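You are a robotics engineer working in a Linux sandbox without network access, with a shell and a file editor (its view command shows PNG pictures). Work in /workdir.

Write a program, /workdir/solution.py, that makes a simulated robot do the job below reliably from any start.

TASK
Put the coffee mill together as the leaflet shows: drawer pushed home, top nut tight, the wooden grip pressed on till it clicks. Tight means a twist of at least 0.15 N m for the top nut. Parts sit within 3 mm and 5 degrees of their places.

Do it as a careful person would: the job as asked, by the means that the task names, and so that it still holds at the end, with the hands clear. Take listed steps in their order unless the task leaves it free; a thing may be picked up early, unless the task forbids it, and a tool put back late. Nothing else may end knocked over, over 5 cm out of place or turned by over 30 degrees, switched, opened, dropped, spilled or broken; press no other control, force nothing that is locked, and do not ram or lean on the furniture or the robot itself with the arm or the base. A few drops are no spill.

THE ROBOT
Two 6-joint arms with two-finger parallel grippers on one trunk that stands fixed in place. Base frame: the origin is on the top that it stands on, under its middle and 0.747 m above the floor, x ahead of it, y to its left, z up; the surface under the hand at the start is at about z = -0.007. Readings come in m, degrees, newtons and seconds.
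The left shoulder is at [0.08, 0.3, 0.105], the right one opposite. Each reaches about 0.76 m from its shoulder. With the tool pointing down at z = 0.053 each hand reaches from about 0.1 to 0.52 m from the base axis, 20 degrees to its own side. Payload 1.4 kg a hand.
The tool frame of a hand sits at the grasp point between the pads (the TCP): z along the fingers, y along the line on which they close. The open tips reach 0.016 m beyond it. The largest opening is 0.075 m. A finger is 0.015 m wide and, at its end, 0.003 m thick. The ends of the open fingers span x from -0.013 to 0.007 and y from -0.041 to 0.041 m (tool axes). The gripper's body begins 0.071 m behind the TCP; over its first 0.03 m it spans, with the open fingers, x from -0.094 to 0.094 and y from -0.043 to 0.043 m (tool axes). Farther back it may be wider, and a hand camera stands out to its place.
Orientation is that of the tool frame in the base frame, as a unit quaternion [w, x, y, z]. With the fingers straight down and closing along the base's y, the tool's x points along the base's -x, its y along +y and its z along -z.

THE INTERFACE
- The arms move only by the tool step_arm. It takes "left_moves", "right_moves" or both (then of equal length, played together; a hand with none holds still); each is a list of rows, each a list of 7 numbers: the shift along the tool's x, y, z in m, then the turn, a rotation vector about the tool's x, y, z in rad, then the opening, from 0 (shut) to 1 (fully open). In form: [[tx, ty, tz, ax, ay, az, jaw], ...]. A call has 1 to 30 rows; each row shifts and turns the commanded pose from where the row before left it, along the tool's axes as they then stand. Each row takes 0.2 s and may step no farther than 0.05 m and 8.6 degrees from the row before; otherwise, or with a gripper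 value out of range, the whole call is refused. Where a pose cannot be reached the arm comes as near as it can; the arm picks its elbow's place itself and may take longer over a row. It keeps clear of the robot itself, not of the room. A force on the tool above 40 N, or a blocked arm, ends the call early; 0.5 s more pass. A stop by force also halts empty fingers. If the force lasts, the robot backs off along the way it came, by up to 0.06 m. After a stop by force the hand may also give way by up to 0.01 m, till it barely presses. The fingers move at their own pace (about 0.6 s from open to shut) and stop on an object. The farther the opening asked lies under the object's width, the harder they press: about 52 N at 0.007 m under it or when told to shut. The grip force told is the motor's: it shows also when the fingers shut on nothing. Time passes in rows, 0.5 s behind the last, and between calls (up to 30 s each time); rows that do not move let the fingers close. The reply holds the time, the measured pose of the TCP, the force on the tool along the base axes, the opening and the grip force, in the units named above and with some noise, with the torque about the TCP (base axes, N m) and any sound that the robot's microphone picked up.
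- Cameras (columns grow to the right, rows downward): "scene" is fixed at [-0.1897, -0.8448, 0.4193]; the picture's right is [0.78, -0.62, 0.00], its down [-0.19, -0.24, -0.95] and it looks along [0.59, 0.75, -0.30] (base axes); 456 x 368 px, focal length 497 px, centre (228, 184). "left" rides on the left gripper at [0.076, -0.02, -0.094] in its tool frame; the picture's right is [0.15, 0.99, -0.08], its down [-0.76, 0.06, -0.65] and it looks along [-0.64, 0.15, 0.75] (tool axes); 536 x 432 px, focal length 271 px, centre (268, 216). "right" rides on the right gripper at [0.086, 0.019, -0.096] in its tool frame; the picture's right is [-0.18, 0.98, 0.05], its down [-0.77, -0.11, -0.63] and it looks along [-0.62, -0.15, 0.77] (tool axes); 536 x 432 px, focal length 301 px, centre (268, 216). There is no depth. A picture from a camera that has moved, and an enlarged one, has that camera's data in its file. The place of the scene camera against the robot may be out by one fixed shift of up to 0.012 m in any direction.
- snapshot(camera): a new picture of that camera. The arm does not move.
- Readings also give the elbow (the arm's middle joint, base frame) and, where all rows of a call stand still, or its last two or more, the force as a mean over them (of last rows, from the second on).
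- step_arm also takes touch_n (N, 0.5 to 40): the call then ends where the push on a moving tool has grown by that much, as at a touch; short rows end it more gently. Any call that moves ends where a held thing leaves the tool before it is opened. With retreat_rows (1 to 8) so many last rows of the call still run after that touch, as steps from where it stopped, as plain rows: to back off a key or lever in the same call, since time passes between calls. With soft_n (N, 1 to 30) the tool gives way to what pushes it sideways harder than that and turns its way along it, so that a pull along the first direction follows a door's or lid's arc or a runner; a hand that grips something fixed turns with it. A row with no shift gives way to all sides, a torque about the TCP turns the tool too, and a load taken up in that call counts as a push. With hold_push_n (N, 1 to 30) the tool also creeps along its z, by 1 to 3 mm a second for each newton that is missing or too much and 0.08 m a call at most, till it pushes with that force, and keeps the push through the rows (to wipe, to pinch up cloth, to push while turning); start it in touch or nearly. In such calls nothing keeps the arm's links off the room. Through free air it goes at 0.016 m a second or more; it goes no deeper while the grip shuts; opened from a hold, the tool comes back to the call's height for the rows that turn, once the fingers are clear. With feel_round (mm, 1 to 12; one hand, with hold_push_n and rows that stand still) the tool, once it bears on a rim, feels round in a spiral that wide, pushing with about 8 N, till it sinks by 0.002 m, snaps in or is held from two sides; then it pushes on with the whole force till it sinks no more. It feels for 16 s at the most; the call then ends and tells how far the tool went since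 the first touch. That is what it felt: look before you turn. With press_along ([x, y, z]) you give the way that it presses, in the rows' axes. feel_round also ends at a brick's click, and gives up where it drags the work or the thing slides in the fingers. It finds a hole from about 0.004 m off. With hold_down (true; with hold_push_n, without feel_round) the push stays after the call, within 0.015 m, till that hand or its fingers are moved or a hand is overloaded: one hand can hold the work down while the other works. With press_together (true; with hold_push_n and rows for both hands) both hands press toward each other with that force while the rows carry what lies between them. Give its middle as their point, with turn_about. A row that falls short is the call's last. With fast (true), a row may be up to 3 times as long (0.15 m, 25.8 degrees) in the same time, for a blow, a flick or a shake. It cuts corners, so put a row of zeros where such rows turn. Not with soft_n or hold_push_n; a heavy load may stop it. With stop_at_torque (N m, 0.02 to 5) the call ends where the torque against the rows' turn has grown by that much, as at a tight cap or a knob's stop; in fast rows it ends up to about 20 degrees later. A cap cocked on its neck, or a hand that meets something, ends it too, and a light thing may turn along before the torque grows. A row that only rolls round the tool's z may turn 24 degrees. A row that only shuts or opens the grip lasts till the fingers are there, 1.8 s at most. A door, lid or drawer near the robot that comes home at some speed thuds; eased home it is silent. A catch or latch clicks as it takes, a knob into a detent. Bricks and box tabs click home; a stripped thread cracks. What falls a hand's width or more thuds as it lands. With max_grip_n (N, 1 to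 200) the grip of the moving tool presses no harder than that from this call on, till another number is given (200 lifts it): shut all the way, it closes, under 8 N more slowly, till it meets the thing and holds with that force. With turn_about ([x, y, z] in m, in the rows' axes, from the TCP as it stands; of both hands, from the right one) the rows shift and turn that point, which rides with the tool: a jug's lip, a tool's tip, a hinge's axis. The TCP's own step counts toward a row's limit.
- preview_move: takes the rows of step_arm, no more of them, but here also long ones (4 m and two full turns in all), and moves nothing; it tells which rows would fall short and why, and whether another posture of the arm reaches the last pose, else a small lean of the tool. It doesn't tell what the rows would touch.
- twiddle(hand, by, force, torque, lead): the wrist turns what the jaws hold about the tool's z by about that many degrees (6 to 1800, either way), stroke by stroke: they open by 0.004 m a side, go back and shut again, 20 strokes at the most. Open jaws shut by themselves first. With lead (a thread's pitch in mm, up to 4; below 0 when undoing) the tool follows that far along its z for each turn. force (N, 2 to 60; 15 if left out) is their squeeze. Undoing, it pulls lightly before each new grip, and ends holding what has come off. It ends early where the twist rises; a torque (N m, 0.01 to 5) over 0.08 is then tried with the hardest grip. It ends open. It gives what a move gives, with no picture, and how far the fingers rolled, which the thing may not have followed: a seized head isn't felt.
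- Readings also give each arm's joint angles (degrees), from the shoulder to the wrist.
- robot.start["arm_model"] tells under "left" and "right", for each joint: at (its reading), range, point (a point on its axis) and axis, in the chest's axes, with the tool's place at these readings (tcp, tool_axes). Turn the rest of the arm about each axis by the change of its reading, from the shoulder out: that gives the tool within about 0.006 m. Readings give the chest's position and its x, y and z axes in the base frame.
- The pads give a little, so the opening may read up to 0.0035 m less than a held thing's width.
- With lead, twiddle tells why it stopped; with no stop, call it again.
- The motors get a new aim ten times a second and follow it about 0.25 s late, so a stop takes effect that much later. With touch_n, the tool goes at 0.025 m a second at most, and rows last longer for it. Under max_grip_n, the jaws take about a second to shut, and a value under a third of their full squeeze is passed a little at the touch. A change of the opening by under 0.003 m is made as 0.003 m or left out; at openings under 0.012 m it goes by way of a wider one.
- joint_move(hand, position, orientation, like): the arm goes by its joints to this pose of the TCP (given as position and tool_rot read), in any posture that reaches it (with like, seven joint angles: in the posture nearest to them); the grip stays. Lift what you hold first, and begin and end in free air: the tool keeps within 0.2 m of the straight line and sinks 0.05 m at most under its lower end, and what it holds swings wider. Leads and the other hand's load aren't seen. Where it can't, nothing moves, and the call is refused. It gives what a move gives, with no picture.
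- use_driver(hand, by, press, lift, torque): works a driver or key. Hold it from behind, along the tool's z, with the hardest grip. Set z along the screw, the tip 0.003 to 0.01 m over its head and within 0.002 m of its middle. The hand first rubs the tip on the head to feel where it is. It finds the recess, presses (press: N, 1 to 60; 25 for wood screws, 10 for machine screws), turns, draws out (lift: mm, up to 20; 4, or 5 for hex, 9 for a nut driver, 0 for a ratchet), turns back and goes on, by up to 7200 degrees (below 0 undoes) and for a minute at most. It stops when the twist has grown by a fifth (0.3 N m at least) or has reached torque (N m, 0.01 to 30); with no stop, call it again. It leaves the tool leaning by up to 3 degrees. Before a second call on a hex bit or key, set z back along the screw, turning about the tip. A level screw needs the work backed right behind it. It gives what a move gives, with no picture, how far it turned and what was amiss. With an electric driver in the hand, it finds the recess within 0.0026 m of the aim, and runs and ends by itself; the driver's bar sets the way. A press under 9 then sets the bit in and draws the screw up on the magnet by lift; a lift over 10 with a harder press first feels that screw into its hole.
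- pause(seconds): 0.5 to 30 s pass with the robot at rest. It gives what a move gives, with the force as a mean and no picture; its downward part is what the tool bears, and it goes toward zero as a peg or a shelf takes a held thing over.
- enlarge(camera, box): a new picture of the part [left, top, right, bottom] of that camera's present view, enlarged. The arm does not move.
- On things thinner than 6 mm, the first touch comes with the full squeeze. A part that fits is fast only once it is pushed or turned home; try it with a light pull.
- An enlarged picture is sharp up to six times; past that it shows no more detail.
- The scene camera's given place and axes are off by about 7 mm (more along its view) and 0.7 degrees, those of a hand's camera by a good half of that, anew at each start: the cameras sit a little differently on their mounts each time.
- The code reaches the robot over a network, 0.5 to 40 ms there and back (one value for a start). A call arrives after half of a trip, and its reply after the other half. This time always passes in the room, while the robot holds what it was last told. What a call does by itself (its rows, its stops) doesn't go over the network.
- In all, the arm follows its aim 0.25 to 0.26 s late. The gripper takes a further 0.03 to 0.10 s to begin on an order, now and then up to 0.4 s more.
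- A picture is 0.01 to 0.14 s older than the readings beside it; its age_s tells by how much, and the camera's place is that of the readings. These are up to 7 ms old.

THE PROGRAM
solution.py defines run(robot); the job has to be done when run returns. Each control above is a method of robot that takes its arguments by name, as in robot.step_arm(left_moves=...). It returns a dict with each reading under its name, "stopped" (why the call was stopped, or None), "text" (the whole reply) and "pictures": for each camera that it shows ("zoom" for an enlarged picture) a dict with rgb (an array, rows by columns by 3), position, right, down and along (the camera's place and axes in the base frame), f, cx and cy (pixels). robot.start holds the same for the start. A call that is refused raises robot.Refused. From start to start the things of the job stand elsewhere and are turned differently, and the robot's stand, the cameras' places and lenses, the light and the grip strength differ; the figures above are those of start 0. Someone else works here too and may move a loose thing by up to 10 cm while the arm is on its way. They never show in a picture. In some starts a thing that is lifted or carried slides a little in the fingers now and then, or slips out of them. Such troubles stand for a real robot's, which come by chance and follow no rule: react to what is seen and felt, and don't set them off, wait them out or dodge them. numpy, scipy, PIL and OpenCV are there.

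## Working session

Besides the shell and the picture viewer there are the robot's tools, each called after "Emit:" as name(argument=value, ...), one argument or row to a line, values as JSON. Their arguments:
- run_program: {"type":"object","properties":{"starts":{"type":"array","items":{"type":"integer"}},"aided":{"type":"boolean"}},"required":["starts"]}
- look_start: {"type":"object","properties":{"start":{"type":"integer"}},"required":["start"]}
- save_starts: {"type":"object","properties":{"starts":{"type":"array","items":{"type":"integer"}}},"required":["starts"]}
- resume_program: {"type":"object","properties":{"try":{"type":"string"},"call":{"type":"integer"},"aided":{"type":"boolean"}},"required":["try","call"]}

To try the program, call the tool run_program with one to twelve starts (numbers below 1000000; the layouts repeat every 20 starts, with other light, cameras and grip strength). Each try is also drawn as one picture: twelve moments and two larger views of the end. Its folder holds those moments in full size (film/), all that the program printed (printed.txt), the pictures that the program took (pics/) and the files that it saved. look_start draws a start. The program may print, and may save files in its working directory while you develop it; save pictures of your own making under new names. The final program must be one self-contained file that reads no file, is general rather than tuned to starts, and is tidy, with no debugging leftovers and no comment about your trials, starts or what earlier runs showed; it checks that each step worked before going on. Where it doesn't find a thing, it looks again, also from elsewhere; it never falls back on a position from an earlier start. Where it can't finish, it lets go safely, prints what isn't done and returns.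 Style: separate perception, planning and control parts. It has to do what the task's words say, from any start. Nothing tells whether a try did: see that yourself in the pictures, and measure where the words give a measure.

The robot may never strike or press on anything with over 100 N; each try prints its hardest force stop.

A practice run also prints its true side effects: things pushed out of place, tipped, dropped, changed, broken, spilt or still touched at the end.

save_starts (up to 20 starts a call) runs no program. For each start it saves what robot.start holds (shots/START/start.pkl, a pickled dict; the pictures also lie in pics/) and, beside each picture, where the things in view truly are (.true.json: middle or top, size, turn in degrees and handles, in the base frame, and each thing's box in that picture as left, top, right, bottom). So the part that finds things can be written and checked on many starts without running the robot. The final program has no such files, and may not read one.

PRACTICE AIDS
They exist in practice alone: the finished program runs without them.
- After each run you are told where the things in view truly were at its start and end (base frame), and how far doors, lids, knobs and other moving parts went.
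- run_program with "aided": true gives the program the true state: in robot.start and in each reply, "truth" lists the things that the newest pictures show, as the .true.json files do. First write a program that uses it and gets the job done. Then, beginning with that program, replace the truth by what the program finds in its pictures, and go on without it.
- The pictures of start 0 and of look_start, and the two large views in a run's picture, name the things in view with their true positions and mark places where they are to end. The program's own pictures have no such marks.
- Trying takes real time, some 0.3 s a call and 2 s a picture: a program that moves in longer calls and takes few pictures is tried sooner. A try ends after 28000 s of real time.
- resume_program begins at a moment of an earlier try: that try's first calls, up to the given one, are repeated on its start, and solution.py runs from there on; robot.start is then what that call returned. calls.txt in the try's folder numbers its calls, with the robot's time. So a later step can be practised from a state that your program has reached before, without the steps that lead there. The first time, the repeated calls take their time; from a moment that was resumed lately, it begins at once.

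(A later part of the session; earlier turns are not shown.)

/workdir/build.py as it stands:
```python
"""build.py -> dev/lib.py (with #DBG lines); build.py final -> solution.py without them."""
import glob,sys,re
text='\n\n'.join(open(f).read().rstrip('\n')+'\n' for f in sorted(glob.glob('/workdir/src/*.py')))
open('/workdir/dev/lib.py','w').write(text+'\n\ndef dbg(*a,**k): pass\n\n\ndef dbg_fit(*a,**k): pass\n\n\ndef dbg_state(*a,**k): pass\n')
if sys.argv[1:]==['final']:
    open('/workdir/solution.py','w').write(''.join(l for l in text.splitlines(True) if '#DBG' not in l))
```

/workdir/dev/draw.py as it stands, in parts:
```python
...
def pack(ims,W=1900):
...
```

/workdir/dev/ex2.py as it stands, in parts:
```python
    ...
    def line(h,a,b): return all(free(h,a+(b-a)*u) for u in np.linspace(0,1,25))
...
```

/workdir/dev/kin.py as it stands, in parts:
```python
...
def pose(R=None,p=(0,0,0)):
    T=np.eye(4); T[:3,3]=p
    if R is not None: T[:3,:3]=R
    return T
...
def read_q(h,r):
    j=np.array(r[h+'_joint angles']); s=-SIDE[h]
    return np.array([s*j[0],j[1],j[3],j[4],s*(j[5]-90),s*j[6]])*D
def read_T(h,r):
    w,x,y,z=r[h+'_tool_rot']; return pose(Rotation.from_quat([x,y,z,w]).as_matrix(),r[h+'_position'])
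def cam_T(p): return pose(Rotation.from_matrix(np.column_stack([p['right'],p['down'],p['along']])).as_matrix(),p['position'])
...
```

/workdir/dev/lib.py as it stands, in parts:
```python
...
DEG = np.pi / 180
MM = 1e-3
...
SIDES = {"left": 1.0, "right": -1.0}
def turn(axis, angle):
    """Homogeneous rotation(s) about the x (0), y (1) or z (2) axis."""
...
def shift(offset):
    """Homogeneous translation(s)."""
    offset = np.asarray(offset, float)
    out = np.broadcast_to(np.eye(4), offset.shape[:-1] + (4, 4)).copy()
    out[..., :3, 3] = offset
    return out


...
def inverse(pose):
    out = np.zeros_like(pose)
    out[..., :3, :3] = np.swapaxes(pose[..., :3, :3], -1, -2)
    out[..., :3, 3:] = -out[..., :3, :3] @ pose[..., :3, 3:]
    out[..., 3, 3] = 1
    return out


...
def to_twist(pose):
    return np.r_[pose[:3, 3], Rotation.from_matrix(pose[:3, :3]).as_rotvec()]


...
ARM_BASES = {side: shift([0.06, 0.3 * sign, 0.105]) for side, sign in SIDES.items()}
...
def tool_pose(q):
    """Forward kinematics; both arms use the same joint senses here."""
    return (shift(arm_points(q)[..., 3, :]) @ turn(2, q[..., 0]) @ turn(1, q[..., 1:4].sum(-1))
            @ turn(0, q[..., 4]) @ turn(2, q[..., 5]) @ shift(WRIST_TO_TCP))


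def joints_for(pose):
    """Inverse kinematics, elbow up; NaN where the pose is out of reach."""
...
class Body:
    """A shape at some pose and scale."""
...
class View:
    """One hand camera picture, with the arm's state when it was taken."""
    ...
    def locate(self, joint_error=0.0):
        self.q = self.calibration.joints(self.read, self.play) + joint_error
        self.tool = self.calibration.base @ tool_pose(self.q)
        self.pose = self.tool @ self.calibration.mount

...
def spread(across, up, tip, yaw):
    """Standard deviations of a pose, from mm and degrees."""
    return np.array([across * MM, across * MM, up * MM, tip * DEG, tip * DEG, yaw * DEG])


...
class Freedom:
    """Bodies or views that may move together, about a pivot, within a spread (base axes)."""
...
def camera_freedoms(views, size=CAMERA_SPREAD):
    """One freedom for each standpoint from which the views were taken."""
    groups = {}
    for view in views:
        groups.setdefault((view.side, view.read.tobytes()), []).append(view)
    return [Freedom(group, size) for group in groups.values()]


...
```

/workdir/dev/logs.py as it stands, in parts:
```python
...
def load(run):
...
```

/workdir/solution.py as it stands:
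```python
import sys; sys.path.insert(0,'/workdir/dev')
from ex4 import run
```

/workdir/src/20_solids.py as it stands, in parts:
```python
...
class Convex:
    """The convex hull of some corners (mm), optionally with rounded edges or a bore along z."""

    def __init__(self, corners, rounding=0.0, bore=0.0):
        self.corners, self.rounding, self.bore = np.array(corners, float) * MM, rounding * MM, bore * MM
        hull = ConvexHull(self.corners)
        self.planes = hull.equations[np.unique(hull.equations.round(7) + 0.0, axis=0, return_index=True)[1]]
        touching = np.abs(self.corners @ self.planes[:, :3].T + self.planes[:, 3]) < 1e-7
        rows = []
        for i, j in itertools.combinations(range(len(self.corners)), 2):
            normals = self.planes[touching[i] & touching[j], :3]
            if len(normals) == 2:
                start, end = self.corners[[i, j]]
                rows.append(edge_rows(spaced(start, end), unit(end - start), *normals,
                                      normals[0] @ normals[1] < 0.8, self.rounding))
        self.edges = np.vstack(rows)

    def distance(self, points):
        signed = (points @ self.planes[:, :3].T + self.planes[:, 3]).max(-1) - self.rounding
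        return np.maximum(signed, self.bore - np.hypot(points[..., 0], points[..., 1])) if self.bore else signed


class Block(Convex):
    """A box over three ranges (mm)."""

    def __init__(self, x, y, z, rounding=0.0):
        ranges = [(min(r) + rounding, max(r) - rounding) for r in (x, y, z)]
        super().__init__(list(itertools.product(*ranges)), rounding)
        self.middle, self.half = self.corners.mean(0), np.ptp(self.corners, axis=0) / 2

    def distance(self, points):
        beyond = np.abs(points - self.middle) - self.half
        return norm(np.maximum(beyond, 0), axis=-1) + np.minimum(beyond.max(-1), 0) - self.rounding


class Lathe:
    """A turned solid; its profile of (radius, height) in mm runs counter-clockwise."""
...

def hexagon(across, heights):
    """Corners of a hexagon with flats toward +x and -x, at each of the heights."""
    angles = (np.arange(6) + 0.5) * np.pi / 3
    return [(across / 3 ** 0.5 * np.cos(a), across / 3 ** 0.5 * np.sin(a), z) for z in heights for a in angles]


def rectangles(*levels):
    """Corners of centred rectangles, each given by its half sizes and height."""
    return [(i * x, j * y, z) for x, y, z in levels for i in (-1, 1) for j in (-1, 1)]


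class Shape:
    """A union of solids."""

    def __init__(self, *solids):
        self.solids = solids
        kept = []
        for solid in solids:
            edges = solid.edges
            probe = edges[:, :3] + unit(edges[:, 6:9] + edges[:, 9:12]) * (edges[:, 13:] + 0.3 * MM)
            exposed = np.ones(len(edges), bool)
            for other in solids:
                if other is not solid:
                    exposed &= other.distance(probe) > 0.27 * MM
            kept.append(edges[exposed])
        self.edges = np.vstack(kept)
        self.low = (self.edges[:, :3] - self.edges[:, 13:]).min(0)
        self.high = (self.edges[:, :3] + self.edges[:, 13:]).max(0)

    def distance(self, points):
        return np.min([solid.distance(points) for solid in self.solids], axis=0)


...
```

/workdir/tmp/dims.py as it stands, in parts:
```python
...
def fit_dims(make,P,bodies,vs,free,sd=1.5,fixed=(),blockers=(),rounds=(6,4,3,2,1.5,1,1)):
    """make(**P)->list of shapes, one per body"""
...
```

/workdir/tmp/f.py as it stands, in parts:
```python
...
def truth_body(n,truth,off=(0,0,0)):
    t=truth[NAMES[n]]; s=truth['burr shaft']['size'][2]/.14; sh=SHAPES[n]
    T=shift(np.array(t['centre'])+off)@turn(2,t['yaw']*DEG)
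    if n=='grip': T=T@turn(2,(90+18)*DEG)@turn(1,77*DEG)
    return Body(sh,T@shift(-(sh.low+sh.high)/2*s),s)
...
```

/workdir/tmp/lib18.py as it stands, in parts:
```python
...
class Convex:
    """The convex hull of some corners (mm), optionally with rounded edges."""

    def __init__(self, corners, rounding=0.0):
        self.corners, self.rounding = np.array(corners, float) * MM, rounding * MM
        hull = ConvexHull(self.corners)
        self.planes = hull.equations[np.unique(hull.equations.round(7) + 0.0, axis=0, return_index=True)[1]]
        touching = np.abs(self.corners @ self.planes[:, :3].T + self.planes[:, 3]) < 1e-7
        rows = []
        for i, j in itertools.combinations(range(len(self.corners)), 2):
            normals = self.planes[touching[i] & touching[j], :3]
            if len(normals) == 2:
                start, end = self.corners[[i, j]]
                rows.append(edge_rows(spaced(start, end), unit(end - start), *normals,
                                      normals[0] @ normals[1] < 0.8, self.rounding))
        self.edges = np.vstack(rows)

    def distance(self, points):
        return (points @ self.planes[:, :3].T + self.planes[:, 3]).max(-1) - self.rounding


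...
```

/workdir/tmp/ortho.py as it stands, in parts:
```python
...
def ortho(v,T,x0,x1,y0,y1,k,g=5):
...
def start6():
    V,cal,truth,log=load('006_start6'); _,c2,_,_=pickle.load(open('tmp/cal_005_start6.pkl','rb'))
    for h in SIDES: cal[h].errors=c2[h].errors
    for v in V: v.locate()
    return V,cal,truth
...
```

View /workdir/tmp/m.png

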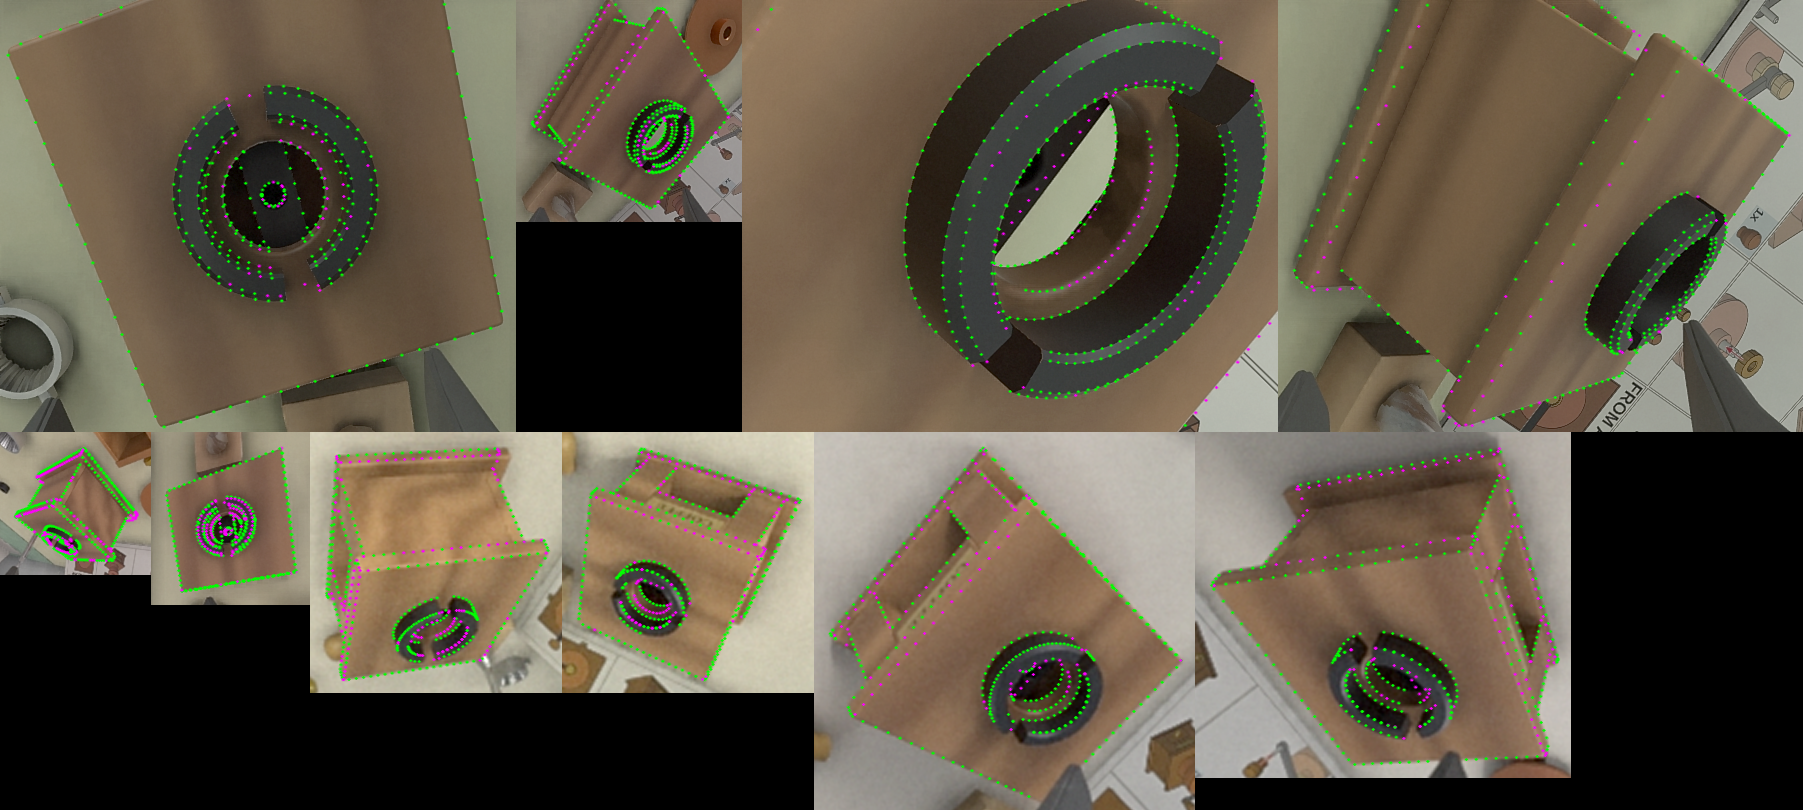

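```bash
cd /workdir && python3 - <<'E'
p='src/20_solids.py'; s=open(p).read()
s=s.replace('''    """The convex hull of some corners (mm), optionally with rounded edges or a bore along z."""

    def __init__(self, corners, rounding=0.0, bore=0.0):
        self.corners, self.rounding, self.bore = np.array(corners, float) * MM, rounding * MM, bore * MM
''','''    """The convex hull of some corners (mm), optionally with rounded edges."""

    def __init__(self, corners, rounding=0.0):
        self.corners, self.rounding = np.array(corners, float) * MM, rounding * MM
''').replace('''        signed = (points @ self.planes[:, :3].T + self.planes[:, 3]).max(-1) - self.rounding
        return np.maximum(signed, self.bore - np.hypot(points[..., 0], points[..., 1])) if self.bore else signed
''','''        return (points @ self.planes[:, :3].T + self.planes[:, 3]).max(-1) - self.rounding
''').replace('''    """A box over three ranges (mm)."""

    def __init__(self, x, y, z, rounding=0.0):''','''    """A box over three ranges (mm), optionally with a bore along the z axis."""

    def __init__(self, x, y, z, rounding=0.0, bore=0.0):''').replace('''np.ptp(self.corners, axis=0) / 2
''','''np.ptp(self.corners, axis=0) / 2
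        self.bore = bore * MM
''').replace('''        return norm(np.maximum(beyond, 0), axis=-1) + np.minimum(beyond.max(-1), 0) - self.rounding
''','''        signed = norm(np.maximum(beyond, 0), axis=-1) + np.minimum(beyond.max(-1), 0) - self.rounding
        return np.maximum(signed, self.bore - np.hypot(points[..., 0], points[..., 1])) if self.bore else signed
''')
i=s.index('def rectangles'); j=s.index('class Shape'); s=s[:i]+s[j:]
s=s.replace('''def hexagon(across, heights):''','''def prism(outline_, heights):
    return Convex([(x, y, z) for x, y in outline_ for z in heights])


def hexagon(across, heights):''')
open(p,'w').write(s)
E
python3 build.py; cat > tmp/g.py <<'E'
from logs import *
import draw
sys.path.insert(0,'tmp'); from ortho import *; from f import NAMES,truth_body; from dims import *
def mill(bx,by,bf,bh,br,tx,t0,t1,tr,wx,wy,ox,oz,ri,ro,sz,ci,co,hr,brz,brw,brh):
    s=Shape(Block((-bx,bx),(-bf,by),(0,bh),br),Block((-tx,tx),(-tx,tx),(t0,t1),tr,bore=31),
      Block((-wx,-ox),(-wy,wy),(bh,t0)),Block((ox,wx),(-wy,wy),(bh,t0)),Block((-ox,ox),(-wy,-44),(oz,t0)),Block((-ox,ox),(44,wy),(bh,t0)),
      Lathe([(hr,t0),(32,t0),(32,t1),(ro,t1),(ro,sz-co),(ro-co,sz),(ri+ci,sz),(ri,sz-ci),(ri,t1),(hr,t1)],slot=4.5),
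      Lathe([(brh,brz-8),(brw-1,brz-8),(brw-1,brz),(brh,brz)]),Block((-ox,ox),(-brw,brw),(brz-8,brz),bore=5.5))
    return [s,s]
P0=dict(bx=62.9,by=62.9,bf=55,bh=14,br=2.5,tx=61,t0=80,t1=91,tr=2.5,wx=53,wy=53,ox=29.5,oz=50,ri=21.1,ro=29.4,sz=102.9,ci=1.1,co=1.9,hr=16,brz=67,brw=8,brh=3.9)
V,cal,truth=start6(); ims=[]
v1=[v for v in V if v.tag in('mill body','seat')]+pickle.load(open('tmp/cal_005_start6.pkl','rb'))[0][2::5]
b=truth_body('mill',truth,(-.002,.007,-.003))
V,cal,_,_=pickle.load(open('tmp/cal_005_start2.pkl','rb')); truth=pickle.load(open('tmp/truths.pkl','rb'))[2]
c=truth_body('mill',truth); c.scale=.97; v2=V[2::2]
for B,vs in((b,v1),(c,v2)):
  F,P=fit_dims(mill,P0,[B],vs,[Freedom([B],spread(5,3,.7,2))]+camera_freedoms(vs,spread(.3,.3,.05,.05)),fixed=('sz','ci','co'),sd=1,rounds=(3,2,1.5,1,1))
  print((B.pose[:3,3])/MM)
print(truth['mill body'])
E
./py tmp/g.py; cat dev/ex3.py; ls runs/008_start13/pics | wc -l
```

```text
  support 0.78 bx=62.5 by=62.4 bf=55.0? bh=13.8 br=5.0 tx=60.6 t0=79.1 t1=89.6 tr=2.0 wx=53.0 wy=52.7 ox=29.5? oz=49.3 ri=21.0 ro=29.3 hr=16.1 brz=68.5 brw=7.8 brh=3.9
[402.47 -53.82  -4.16]
  support 0.70 bx=62.5 by=63.3 bf=55.0 bh=12.4 br=4.7 tx=60.8 t0=79.1 t1=90.3 tr=2.9 wx=52.8 wy=53.1 ox=29.4 oz=48.3 ri=20.8 ro=29.2 hr=15.7 brz=66.9? brw=8.2 brh=4.8
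[374.38 -52.45 -11.13]
{'name': 'mill body', 'centre': [0.383, -0.052, 0.042], 'size': [0.122, 0.12, 0.1], 'yaw': -95.0, 'tilt': 0, 'foot_top_z': [-0.008, 0.092]}
import pickle,sys
from kin import *
def run(robot):
    log=[('start',{},robot.start)]
    def call(n,tag=None,**k):
        r=getattr(robot,n)(**k); r['tag']=tag; log.append((n,k,r)); return r
    st=robot.start
    cmd={h:read_T(h,st) for h in SIDE}
    def goq(h,q,jaw=1):
        q0=ik(h,cmd[h]); n=1
        while True:
            s=np.linspace(0,1,n+1); s=s*s*(3-2*s)
            Ts=[fk(h,q0+(q-q0)*u) for u in s]; rows=[]
            for A,B in zip(Ts,Ts[1:]):
                d=inv(A)@B; rows.append([*d[:3,3],*rotvec(d[:3,:3]),jaw])
            a=np.array(rows)
            if np.linalg.norm(a[:,:3],axis=1).max()<0.045 and np.linalg.norm(a[:,3:6],axis=1).max()<8*D: break
            n+=1
        rows+= [[0,0,0,0,0,0,jaw]]*3
        for i in range(0,len(rows),30): r=call('step_arm',**{h+'_moves':[[float(x) for x in w] for w in rows[i:i+30]]})
        if r['stopped'] or 'reach' in r['text']: print(h,r['stopped'],[l for l in r['text'].split('\n') if 'reach' in l]); cmd[h]=read_T(h,r)
        else: cmd[h]=Ts[-1]
        return r
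    S=st['pictures']['scene']; C=cam_T(S)
    def zoom(c,rad,tag):
        m=(inv(C)@[*c,1])[:3]; f=S['f']; u=m[:2]/m[2]*f+[228,184]; e=max(31,rad/m[2]*f)
        call('enlarge',tag,camera='scene',box=[int(max(0,u[0]-1.24*e)),int(max(0,u[1]-e)),int(min(456,u[0]+1.24*e)),int(min(368,u[1]+e))])
    h='left'
    goq('right',np.array([-20,-15,85,75,0,0])*D)
    for t in st['truth']:
        if t['name'] in('mill body','copper hopper','burr shaft','mill drawer'): zoom(t['centre'],max(t['size'])*.6,t['name'])
    for yaw,jaw in [(-105,1),(-70,1),(-70,0),(-25,0),(20,0),(20,1),(65,1),(110,1),(110,0)]:
        R=rz(yaw*D)@ry(np.pi); p=np.array([0.33,0.36,0.15])+R@[.044,0,0]
        q=ik(h,pose(R,p)); q[5]=np.clip(q[5],-115*D,115*D)
        r=goq(h,q,jaw); T=read_T(h,r)
        zoom((T@[-0.02,0,-0.09,1])[:3],0.125,'all'); zoom((T@[-0.02,0,-0.03,1])[:3],0.055,'fing'); call('snapshot',camera=h)
    pickle.dump(log,open('log.pkl','wb'))
68
```

```bash
cd /workdir && cat > src/21_shapes.py <<'E'
SHAPES = {
    "mill": Shape(
        Block((-62.7, 62.7), (-55, 62.7), (0, 13), 4),
        Block((-60.8, 60.8), (-60.8, 60.8), (79, 90), 2.5, bore=31),
        Block((-53, -29.5), (-53, 53), (13, 79)),
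        Block((29.5, 53), (-53, 53), (13, 79)),
        Block((-29.5, 29.5), (-53, -44), (49, 79)),
        Block((-29.5, 29.5), (44, 53), (13, 79)),
        Lathe([(16, 79), (32, 79), (32, 90), (29.3, 90), (29.3, 101), (27.4, 103), (22.1, 103), (21, 101.9),
               (21, 90), (16, 90)], slot=4.5),
        Block((-29.5, 29.5), (-8, 8), (58, 68), bore=5.5),
        Lathe([(3.9, 58), (7, 58), (7, 68), (3.9, 68)])),
    "drawer": Shape(
        Block((-28.5, 28.5), (0, 7.3), (0, 34.7)),
        *(prism([(23.8 * side, 7.3), (28.3 * side, 7.3), (28.3 * side, 91), (26.3 * side, 96.8),
                 (23.8 * side, 96.8)], (0, 32.8)) for side in (1, -1)),
        Block((-23.8, 23.8), (92.1, 96.8), (0, 31)),
        Block((-23.8, 23.8), (7.3, 92.1), (0, 3.8)),
        Lathe([(0, 0), (3.2, 0), (3.2, 5), (7.4, 9.6), (7.4, 14.4), (4.5, 17.4), (0, 17.4)], (0, 0, 18.5), np.pi / 2)),
    "holder": Shape(Block((-28.6, 28.6), (-28.6, 28.6), (0, 24.7), 1.5)),
    "shaft": Shape(
        Lathe([(0, 0), (3, 0), (3, 20.7), (13.2, 20.7), (13.2, 24), (5.6, 47.6), (4.8, 47.6), (4.8, 118.5),
               (0, 118.5)]),
        Convex(hexagon(7.6, (118.5, 127.4)) + hexagon(5.5, (129.9,))),
        Lathe([(0, 129.9), (2.9, 129.9), (2.9, 138.4), (1.9, 140), (0, 140)])),
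    "ring": Shape(
        Lathe([(15, 0), (20.6, 0), (20.6, 21), (17.6, 21), (12.9, 2.6)]),
        Block((20, 27.5), (-2.6, 2.6), (3, 11)),
        Block((-27.5, -20), (-2.6, 2.6), (3, 11))),
    "hopper": Shape(
        Lathe([(30.3, 0), (33.7, 0), (33.7, 22.7), (39.1, 33), (42, 46), (42.9, 61), (40.8, 61), (40, 46), (37.1, 34),
               (30.3, 23)]),
        Lathe([(5.4, 39), (9.9, 39), (9.9, 50), (5.4, 50)])),
    "lid": Shape(Lathe([(5.5, 5.8), (37, 5.8), (37, 0), (39.5, 0), (39.5, 5.8), (43.7, 5.8), (43.7, 8.7), (11.4, 8.7),
                        (11.4, 22), (5.5, 22)])),
    "collar": Shape(Lathe([(5.2, 0), (14, 0), (14, 10.7), (6.3, 10.7), (5.2, 9.6)])),
    "crank": Shape(
        Lathe([(4.2, 0), (10.5, 0), (10.5, 11.2), (4.2, 11.2)]),
        Block((9, 74), (-5.5, 5.5), (0.3, 7.3), 0.8),
        Lathe([(0, 0), (8.3, 0), (8.3, 8.1), (2.9, 8.1), (2.9, 25.7), (1.8, 27.5), (0, 27.5)], (80.2, 0, 0))),
    "nut": Shape(Lathe([(0, 0), (8, 0), (8, 4.6), (11.7, 4.6), (11.7, 15.8), (10.1, 18.1), (0, 18.1)])),
    "grip": Shape(Lathe([(0, 0), (8.5, 0), (8.1, 6), (11.5, 14), (12.9, 19.5), (13, 26), (10.2, 31.5), (5.2, 34.4),
                         (0, 34.4)])),
}
E
python3 build.py; cat > tmp/g.py <<'E'
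from logs import *
import draw
log=pickle.load(open('runs/008_start13/log.pkl','rb'))
g=lambda a:(255*(a/255)**.5).astype(np.uint8)
ims=[g(r['pictures']['zoom']['rgb']) for n,k,r in log if r.get('tag')=='fing']
ims=[ims[i] for i in (0,1,2,3,4,5,6,7)]+[g(r['pictures']['zoom']['rgb']) for n,k,r in log if r.get('tag')=='all'][1:8:2]
own=[g(r['pictures']['left']['rgb']) for n,k,r in log if n=='snapshot']
ims+=own[1:3]
cv2.imwrite('tmp/m.png',draw.pack(ims)[...,::-1])
E
./py tmp/g.py
```

```text
(no output)
```

View /workdir/tmp/m.png

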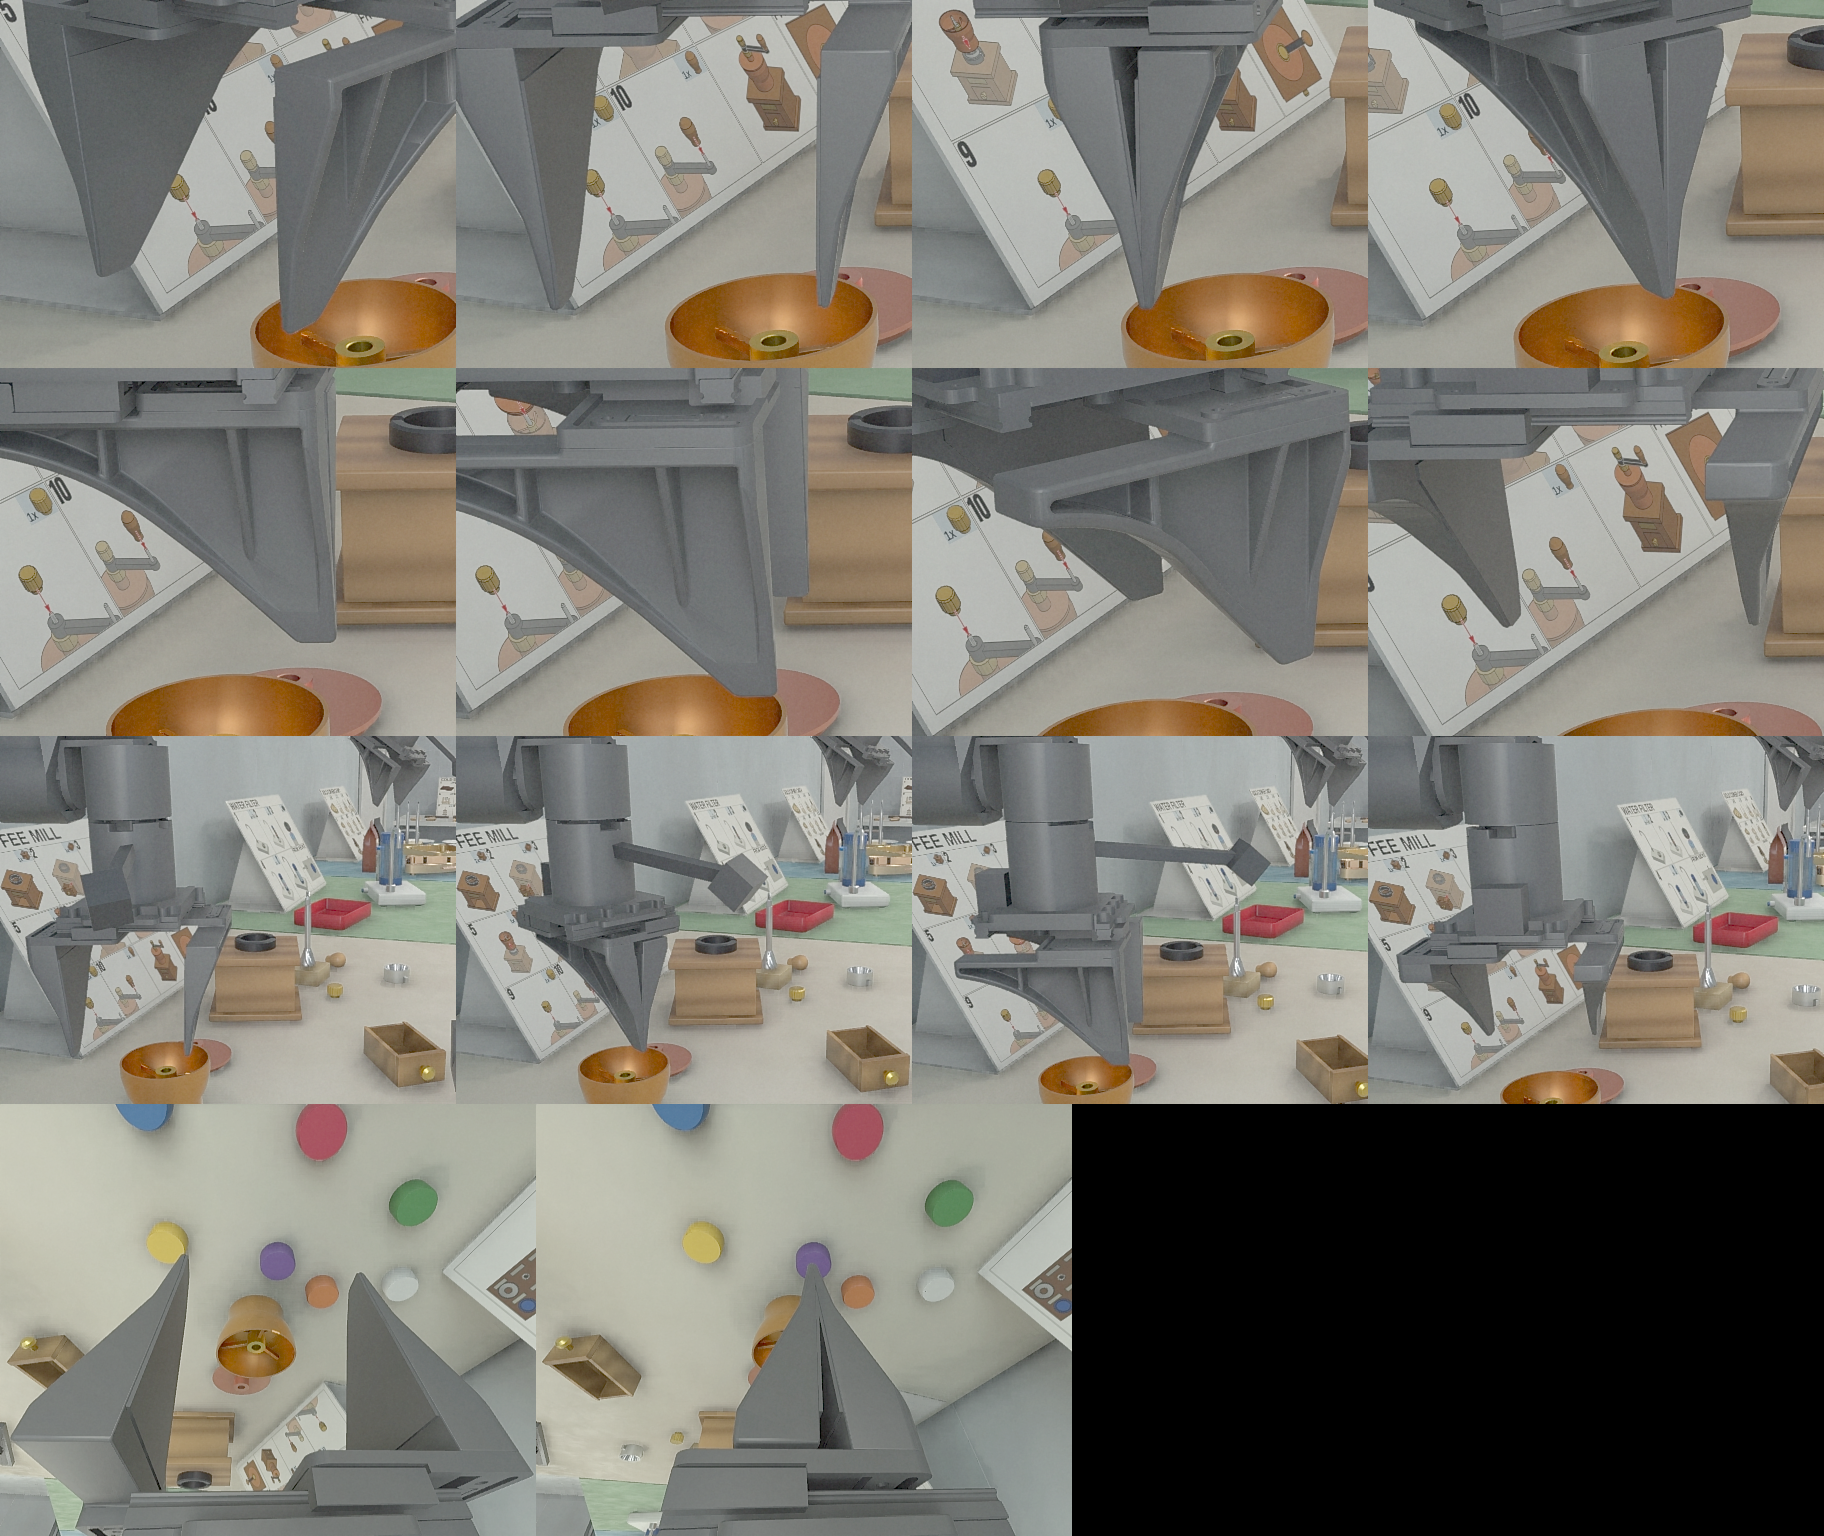

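```bash
cd /workdir && cat > tmp/g.py <<'E'
from logs import *
import draw,types
sys.path.insert(0,'tmp'); from ortho import ortho
V,cal,truth,log=load('008_start13'); c2=pickle.load(open('tmp/cal_009_start13.pkl','rb'))[1]
cal['left'].errors=c2['left'].errors
for v in V: v.locate()
def sv(r):
    p=r['pictures']['zoom']; v=View.__new__(View); v.rgb=p['rgb']; v.f=p['f']; v.centre=np.array([p['cx'],p['cy']])-.5; v.pose=cam_T(p); return v
Z=[sv(r) for n,k,r in log if r.get('tag')=='all']; own=V[2:]
ims=[ortho(Z[4],own[4].tool@turn(0,-np.pi/2),-125,125,-30,210,3.4,10),ortho(Z[1],own[1].tool@turn(2,np.pi/2)@turn(0,-np.pi/2),-85,85,-30,210,3.4,10),ortho(Z[2],own[2].tool@turn(2,np.pi/2)@turn(0,-np.pi/2),-65,65,-30,210,3.4,10)]
for s in (6,8,1):
    W=pickle.load(open(f'tmp/cal_009_start{s}.pkl','rb'))[0]
    for v in (W[0],W[1]): ims.append(ortho(v,v.tool@shift([.007,0,0])@turn(2,np.pi/2)@turn(0,-np.pi/2),-62,62,-22,60,5))
cv2.imwrite('tmp/m.png',draw.pack(ims)[...,::-1])
E
./py tmp/g.py
```

```text
(no output)
```

View /workdir/tmp/m.png

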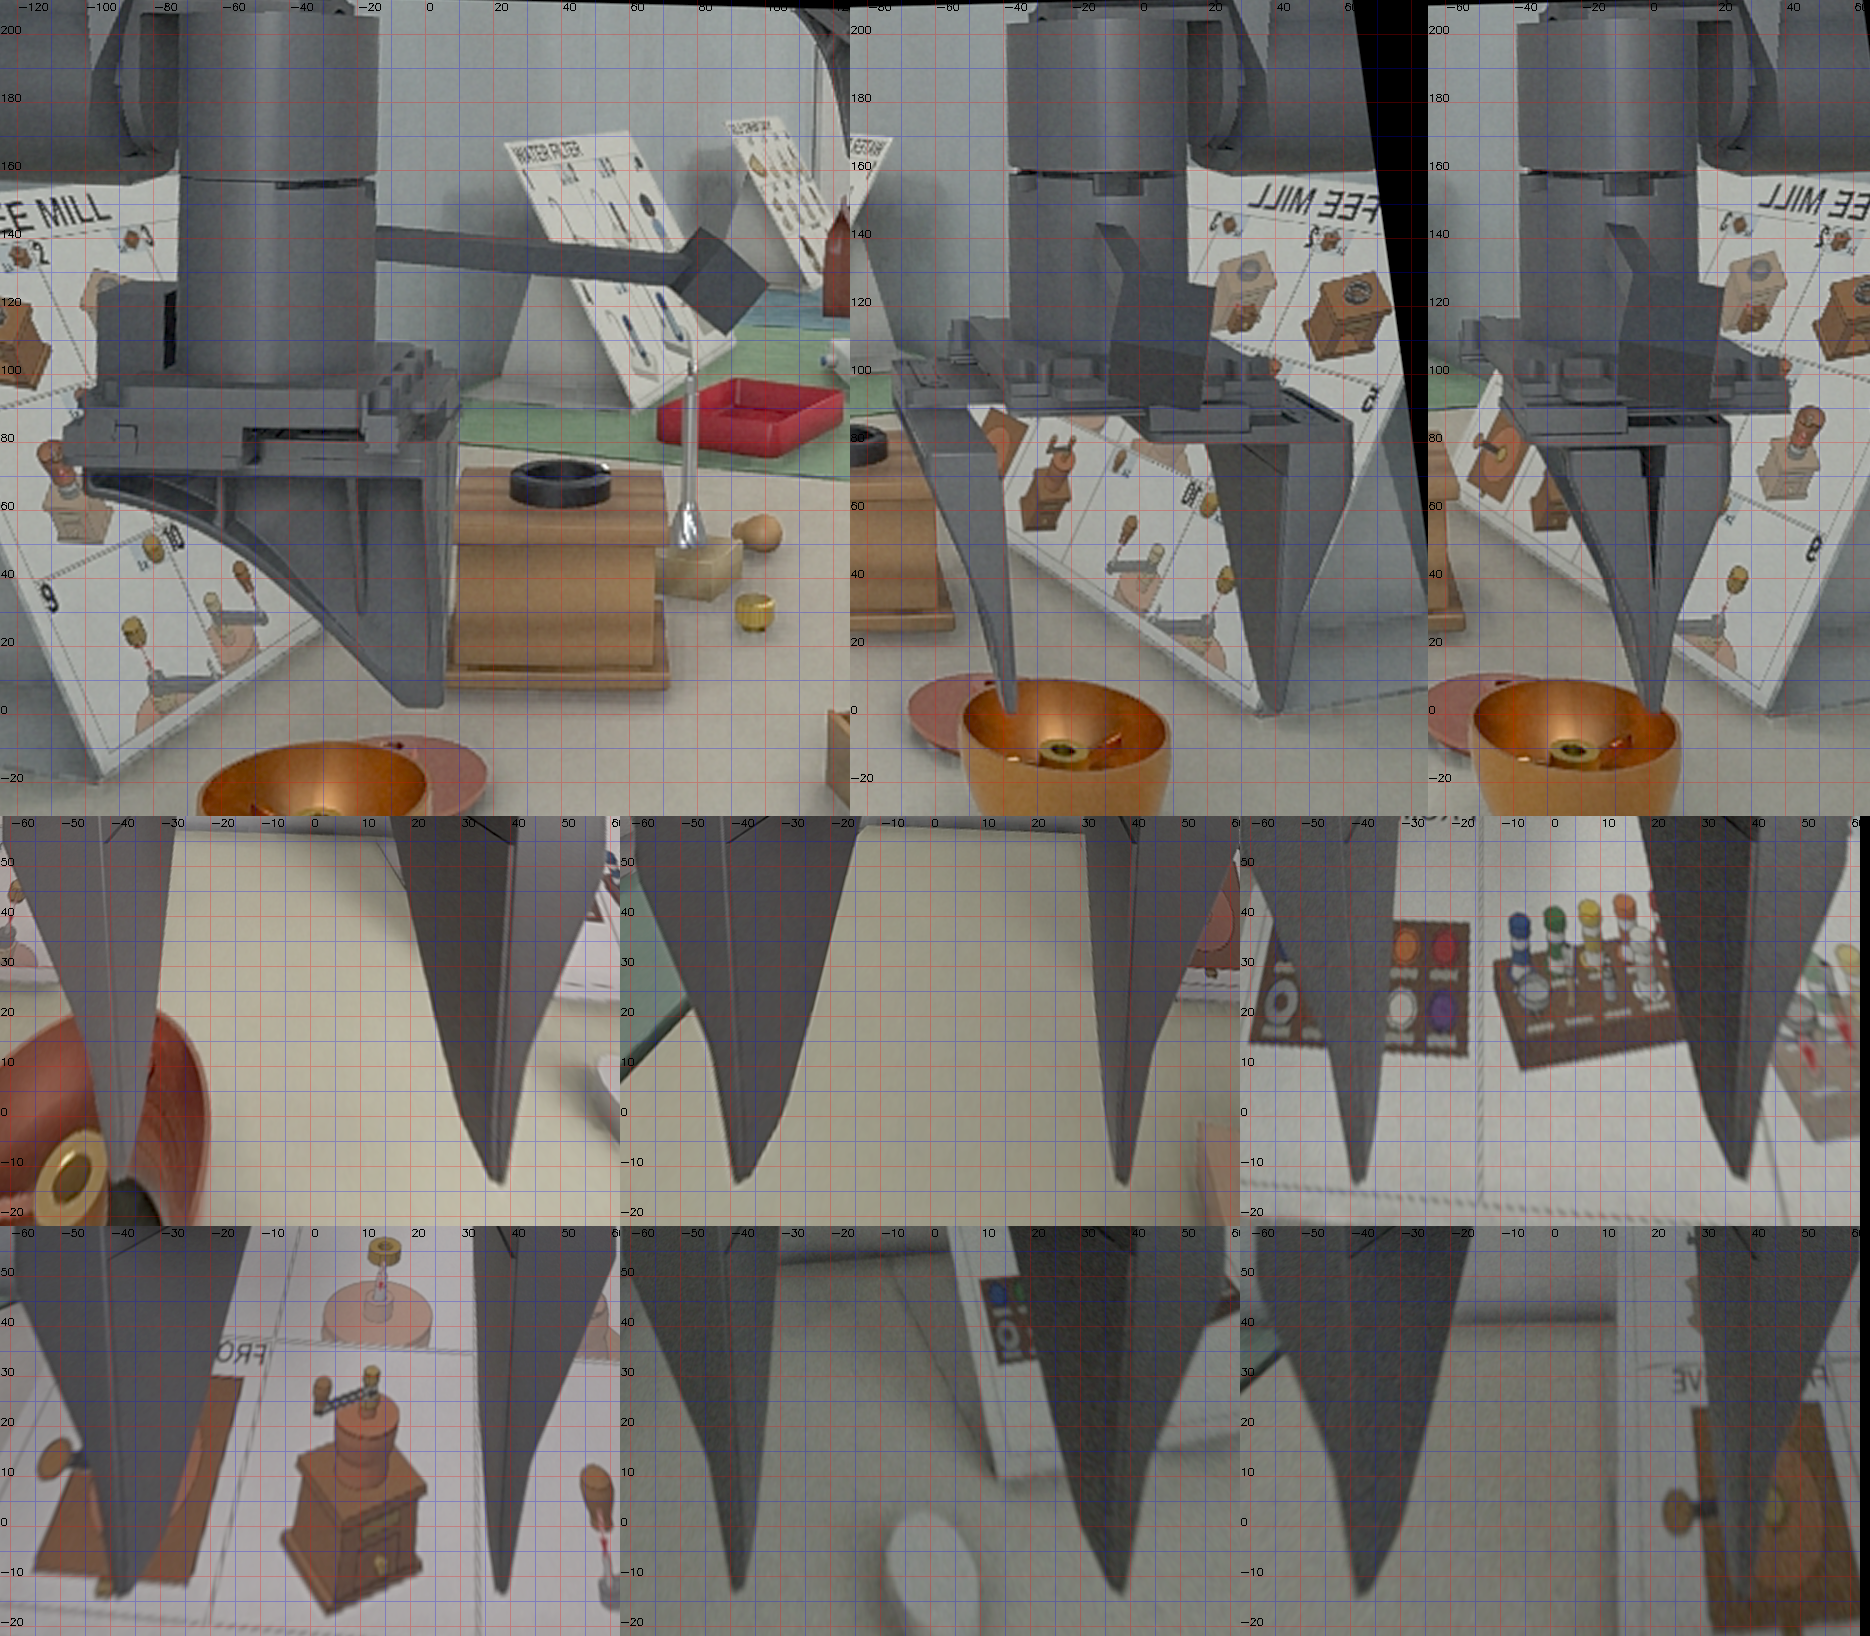

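```bash
cd /workdir && cat > src/22_gripper.py <<'E'
FINGER_SECTIONS = [  # tool z, then the ranges of x and of y from the pad outward (mm)
    (16, (-3, 5.8), (0, 2.7)), (-11, (-28, 7), (0.9, 6)), (-34, (-58, 7), (1.6, 16)), (-54, (-94, 7), (2.2, 23))]
FINGERS = [Shape(*(Convex([(x, sign * y, z) for z, xs, ys in pair for x in xs for y in ys])
                   for pair in itertools.pairwise(FINGER_SECTIONS))) for sign in (1, -1)]
PALM = Shape(Block((-98, 10), (-62, 62), (-86, -54)))
MOTOR = Shape(Lathe([(0, -195), (29, -195), (29, -86), (0, -86)], (-44, 0, 0)))
FULL_GAP = 75 * MM
TIP = 16 * MM  # how far the fingers reach beyond the TCP


def gripper_bodies(tool, gap):
    """The two fingers, the palm and the motor of a gripper."""
    fingers = [Body(shape, tool @ shift([0, sign * gap / 2, 0])) for shape, sign in zip(FINGERS, (1, -1))]
    return fingers + [Body(PALM, tool), Body(MOTOR, tool)]
E
python3 build.py; cat > dev/ex5.py <<'E'
import pickle
from lib import *
from kin import read_T,read_q
def run(robot):
    st=robot.start; log=[]
    rd=lambda h,r:(joints_for(inverse(ARM_BASES[h])@read_T(h,r))+read_q(h,r))/2
    aim={h:rd(h,st) for h in SIDES}
    def go(qs,n=1,rest=0):
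        R={}
        for h,q in qs.items():
            Ts=tool_pose(np.linspace(aim[h],q,n+1)); R[h+'_moves']=[[*map(float,to_twist(inverse(A)@B)),1] for A,B in zip(Ts,Ts[1:])]+[[0,0,0,0,0,0,1]]*rest; aim[h]=q
        r=robot.step_arm(**R); log.append([[aim[h],rd(h,r),np.r_[r[h+'_ft_force'],r[h+'_wrist_torque']]] for h in SIDES])
    go({'left':np.array([10,-10,90,70,20,30])*DEG,'right':np.array([-30,25,60,60,-10,-40])*DEG},15)
    for d,n in((.15,22),(-.15,26),(.15,26),(0,4),(-.5,10),(.5,10)):
        for k in range(n): go({h:aim[h]+d*DEG for h in SIDES})
    pickle.dump(np.array(log),open('log.pkl','wb'))
    p=robot.snapshot(camera='left')['pictures']['left']; print({k:v for k,v in p.items() if k!='rgb'})
E
sed -i 's/ex4/ex5/' solution.py
```

```text
(no output)
```

Emit:
run_program(
  starts=[6,13],
  aided=true,
)

```text
start 6: the program ran to its end; ended at 77 s after 100 calls; force stops 0; side effects: none; picture: runs/010_start6/film.png
truly, at the start (base frame, m): mill body middle [0.405, -0.061, 0.05], turned 104.0 degrees; mill drawer middle [0.291, 0.072, 0.016], turned 104.0 degrees; burr shaft middle [0.437, -0.176, 0.074], turned -90.0 degrees; ring burr middle [0.29, -0.121, 0.009], turned 105.0 degrees; copper hopper middle [0.425, 0.227, 0.029], turned 52.0 degrees; hopper lid middle [0.427, 0.08, 0.01], turned -22.0 degrees; thrust collar middle [0.228, -0.128, 0.004], turned -95.0 degrees; crank middle [0.354, -0.302, 0.013], turned -141.0 degrees; top nut middle [0.199, -0.227, 0.008], turned 174.0 degrees; crank grip middle [0.128, -0.162, 0.011], turned -174.0 degrees; tube cap middle [0.397, 0.321, 0.007], turned -55.0 degrees; tube cap middle [0.301, 0.371, 0.007], turned -130.0 degrees; burr holder middle [0.437, -0.176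, 0.011], turned -82.0 degrees; tube cap middle [0.394, 0.44, 0.007], turned -88.0 degrees; tube cap middle [0.329, 0.438, 0.007], turned -88.0 degrees; tube cap middle [0.469, 0.464, 0.007], turned -58.0 degrees
truly, at the end (base frame, m): mill body middle [0.405, -0.061, 0.05], turned 104.0 degrees; mill drawer middle [0.291, 0.072, 0.016], turned 104.0 degrees; burr shaft middle [0.437, -0.176, 0.074], turned -90.0 degrees; ring burr middle [0.29, -0.121, 0.009], turned 105.0 degrees; copper hopper middle [0.425, 0.227, 0.029], turned 52.0 degrees; hopper lid middle [0.427, 0.08, 0.01], turned -22.0 degrees; thrust collar middle [0.228, -0.128, 0.004], turned -95.0 degrees; crank middle [0.354, -0.302, 0.013], turned -141.0 degrees; top nut middle [0.199, -0.227, 0.008], turned 174.0 degrees; crank grip middle [0.128, -0.162, 0.011], turned -174.0 degrees; scrap tray middle [0.45, -0.607, 0.016], turned -108.0 degrees; tube cap middle [0.397, 0.321, 0.007], turned -55.0 degrees; tube cap middle [0.301, 0.371, 0.007], turned -130.0 degrees; tube cap middle [0.329, 0.438, 0.007], turned -88.0 degrees; tube cap middle [0.394, 0.44, 0.007], turned -88.0 degrees; tube cap middle [0.217, 0.402, 0.007], turned -45.0 degrees
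{'position': array([0.2365, 0.3635, 0.2548]), 'right': array([ 0.2854,  0.9429, -0.1719]), 'down': array([0.363 , 0.0597, 0.9299]), 'along': array([ 0.8871, -0.3277, -0.3252]), 'f': 248.6, 'cx': 268.0, 'cy': 216.0, 'age_s': 0.042}

start 13: the program ran to its end; ended at 78 s after 100 calls; force stops 0; side effects: none; picture: runs/010_start13/film.png
truly, at the start (base frame, m): mill body middle [0.425, -0.062, 0.042], turned 22.0 degrees; mill drawer middle [0.187, 0.066, 0.008], turned -143.0 degrees; burr shaft middle [0.396, -0.202, 0.066], turned 97.0 degrees; ring burr middle [0.26, -0.251, 0.001], turned 138.0 degrees; copper hopper middle [0.386, 0.25, 0.021], turned -112.0 degrees; hopper lid middle [0.423, 0.128, 0.002], turned -89.0 degrees; thrust collar middle [0.468, -0.23, -0.004], turned -72.0 degrees; crank middle [0.509, -0.321, 0.005], turned -75.0 degrees; top nut middle [0.331, -0.14, 0.0], turned 98.0 degrees; crank grip middle [0.373, -0.287, 0.003], turned -26.0 degrees; tube cap middle [0.431, 0.322, -0.001], turned -46.0 degrees; tube cap middle [0.368, 0.334, -0.001], turned -55.0 degrees; burr holder middle [0.396, -0.202, 0.003], turned -93.0 degrees; tube cap middle [0.501, 0.369, -0.001], turned -82.0 degrees; tube cap middle [0.267, 0.305, -0.001], turned -135.0 degrees; tube cap middle [0.443, 0.438, -0.001], turned -81.0 degrees
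truly, at the end (base frame, m): mill body middle [0.425, -0.062, 0.042], turned 22.0 degrees; mill drawer middle [0.187, 0.066, 0.008], turned -143.0 degrees; burr shaft middle [0.396, -0.202, 0.066], turned 97.0 degrees; ring burr middle [0.26, -0.251, 0.001], turned 138.0 degrees; copper hopper middle [0.386, 0.25, 0.021], turned -112.0 degrees; hopper lid middle [0.423, 0.128, 0.002], turned -89.0 degrees; crank middle [0.509, -0.321, 0.005], turned -75.0 degrees; top nut middle [0.331, -0.14, 0.0], turned 98.0 degrees; crank grip middle [0.373, -0.287, 0.003], turned -26.0 degrees; scrap tray middle [0.478, -0.625, 0.007], turned -97.0 degrees; tube cap middle [0.368, 0.334, -0.001], turned -55.0 degrees; tube cap middle [0.267, 0.305, -0.001], turned -135.0 degrees; tube cap middle [0.431, 0.322, -0.001], turned -46.0 degrees; tube cap middle [0.443, 0.438, -0.001], turned -81.0 degrees; tube cap middle [0.501, 0.369, -0.001], turned -82.0 degrees; burr holder middle [0.396, -0.202, 0.003], turned -93.0 degrees
{'position': array([0.2331, 0.3557, 0.2576]), 'right': array([ 0.2783,  0.9518, -0.1291]), 'down': array([0.2983, 0.0422, 0.9536]), 'along': array([ 0.913 , -0.3039, -0.2722]), 'f': 279.4, 'cx': 268.0, 'cy': 216.0, 'age_s': 0.044}
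```

```bash
cd /workdir && cat > tmp/g.py <<'E'
from logs import *
import draw
ims=[]
for s in (6,13):
    L=pickle.load(open(f'runs/010_start{s}/log.pkl','rb'))
    for h in range(2):
        for j in range(6):
            a=L[:,h,0,j]/DEG; r=L[:,h,1,j]/DEG; im=np.full((260,310,3),255,np.uint8); a0=a[0]
            for y in range(-3,5): cv2.line(im,(0,int(160-y*45)),(310,int(160-y*45)),(220,220,220))
            for arr,c in((a-a0,(0,0,255)),(r-a0,(255,0,0)),(a-r,(0,150,0))):
                for i,v in enumerate(arr): cv2.circle(im,(5+3*i,int(160-v*45)),1,c,-1)
            im[:,-1]=0; im[-1]=0; ims.append(im)
        print(s,h,'up',(L[18:23,h,0]-L[18:23,h,1]).mean(0)/DEG,'down',(L[44:49,h,0]-L[44:49,h,1]).mean(0)/DEG,'big up',(L[-1,h,0]-L[-1,h,1])/DEG,'first',(L[0,h,0]-L[0,h,1])/DEG)
cv2.imwrite('tmp/m.png',draw.pack(ims)[...,::-1])
E
./py tmp/g.py
```

```text
6 0 up [0.32 0.73 0.61 0.86 0.73 0.41] down [-0.6  -1.05 -0.97 -0.78 -0.83 -0.45] big up [0.39 0.99 0.44 0.84 1.07 0.28] first [ 0.64 -1.09  1.13 -0.9   1.34  1.24]
6 1 up [0.54 0.97 0.39 0.61 0.71 0.54] down [-0.37 -1.7  -0.6  -1.06 -0.62 -0.48] big up [0.31 1.12 1.04 0.86 0.75 0.9 ] first [-0.19 -0.03 -0.9  -1.15 -0.94 -1.21]
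13 0 up [0.34 0.61 0.61 0.72 0.77 0.57] down [-0.32 -0.8  -0.96 -0.78 -0.57 -0.49] big up [0.32 0.67 0.89 0.8  0.97 0.81] first [ 0.74 -0.69  0.86 -1.03  1.34  1.18]
13 1 up [0.38 1.1  0.5  0.76 0.5  0.52] down [-0.49 -1.69 -0.55 -1.   -0.79 -0.72] big up [0.46 1.22 0.78 1.02 0.86 0.88] first [-0.22 -0.39 -0.32 -1.51 -0.91 -1.07]
```

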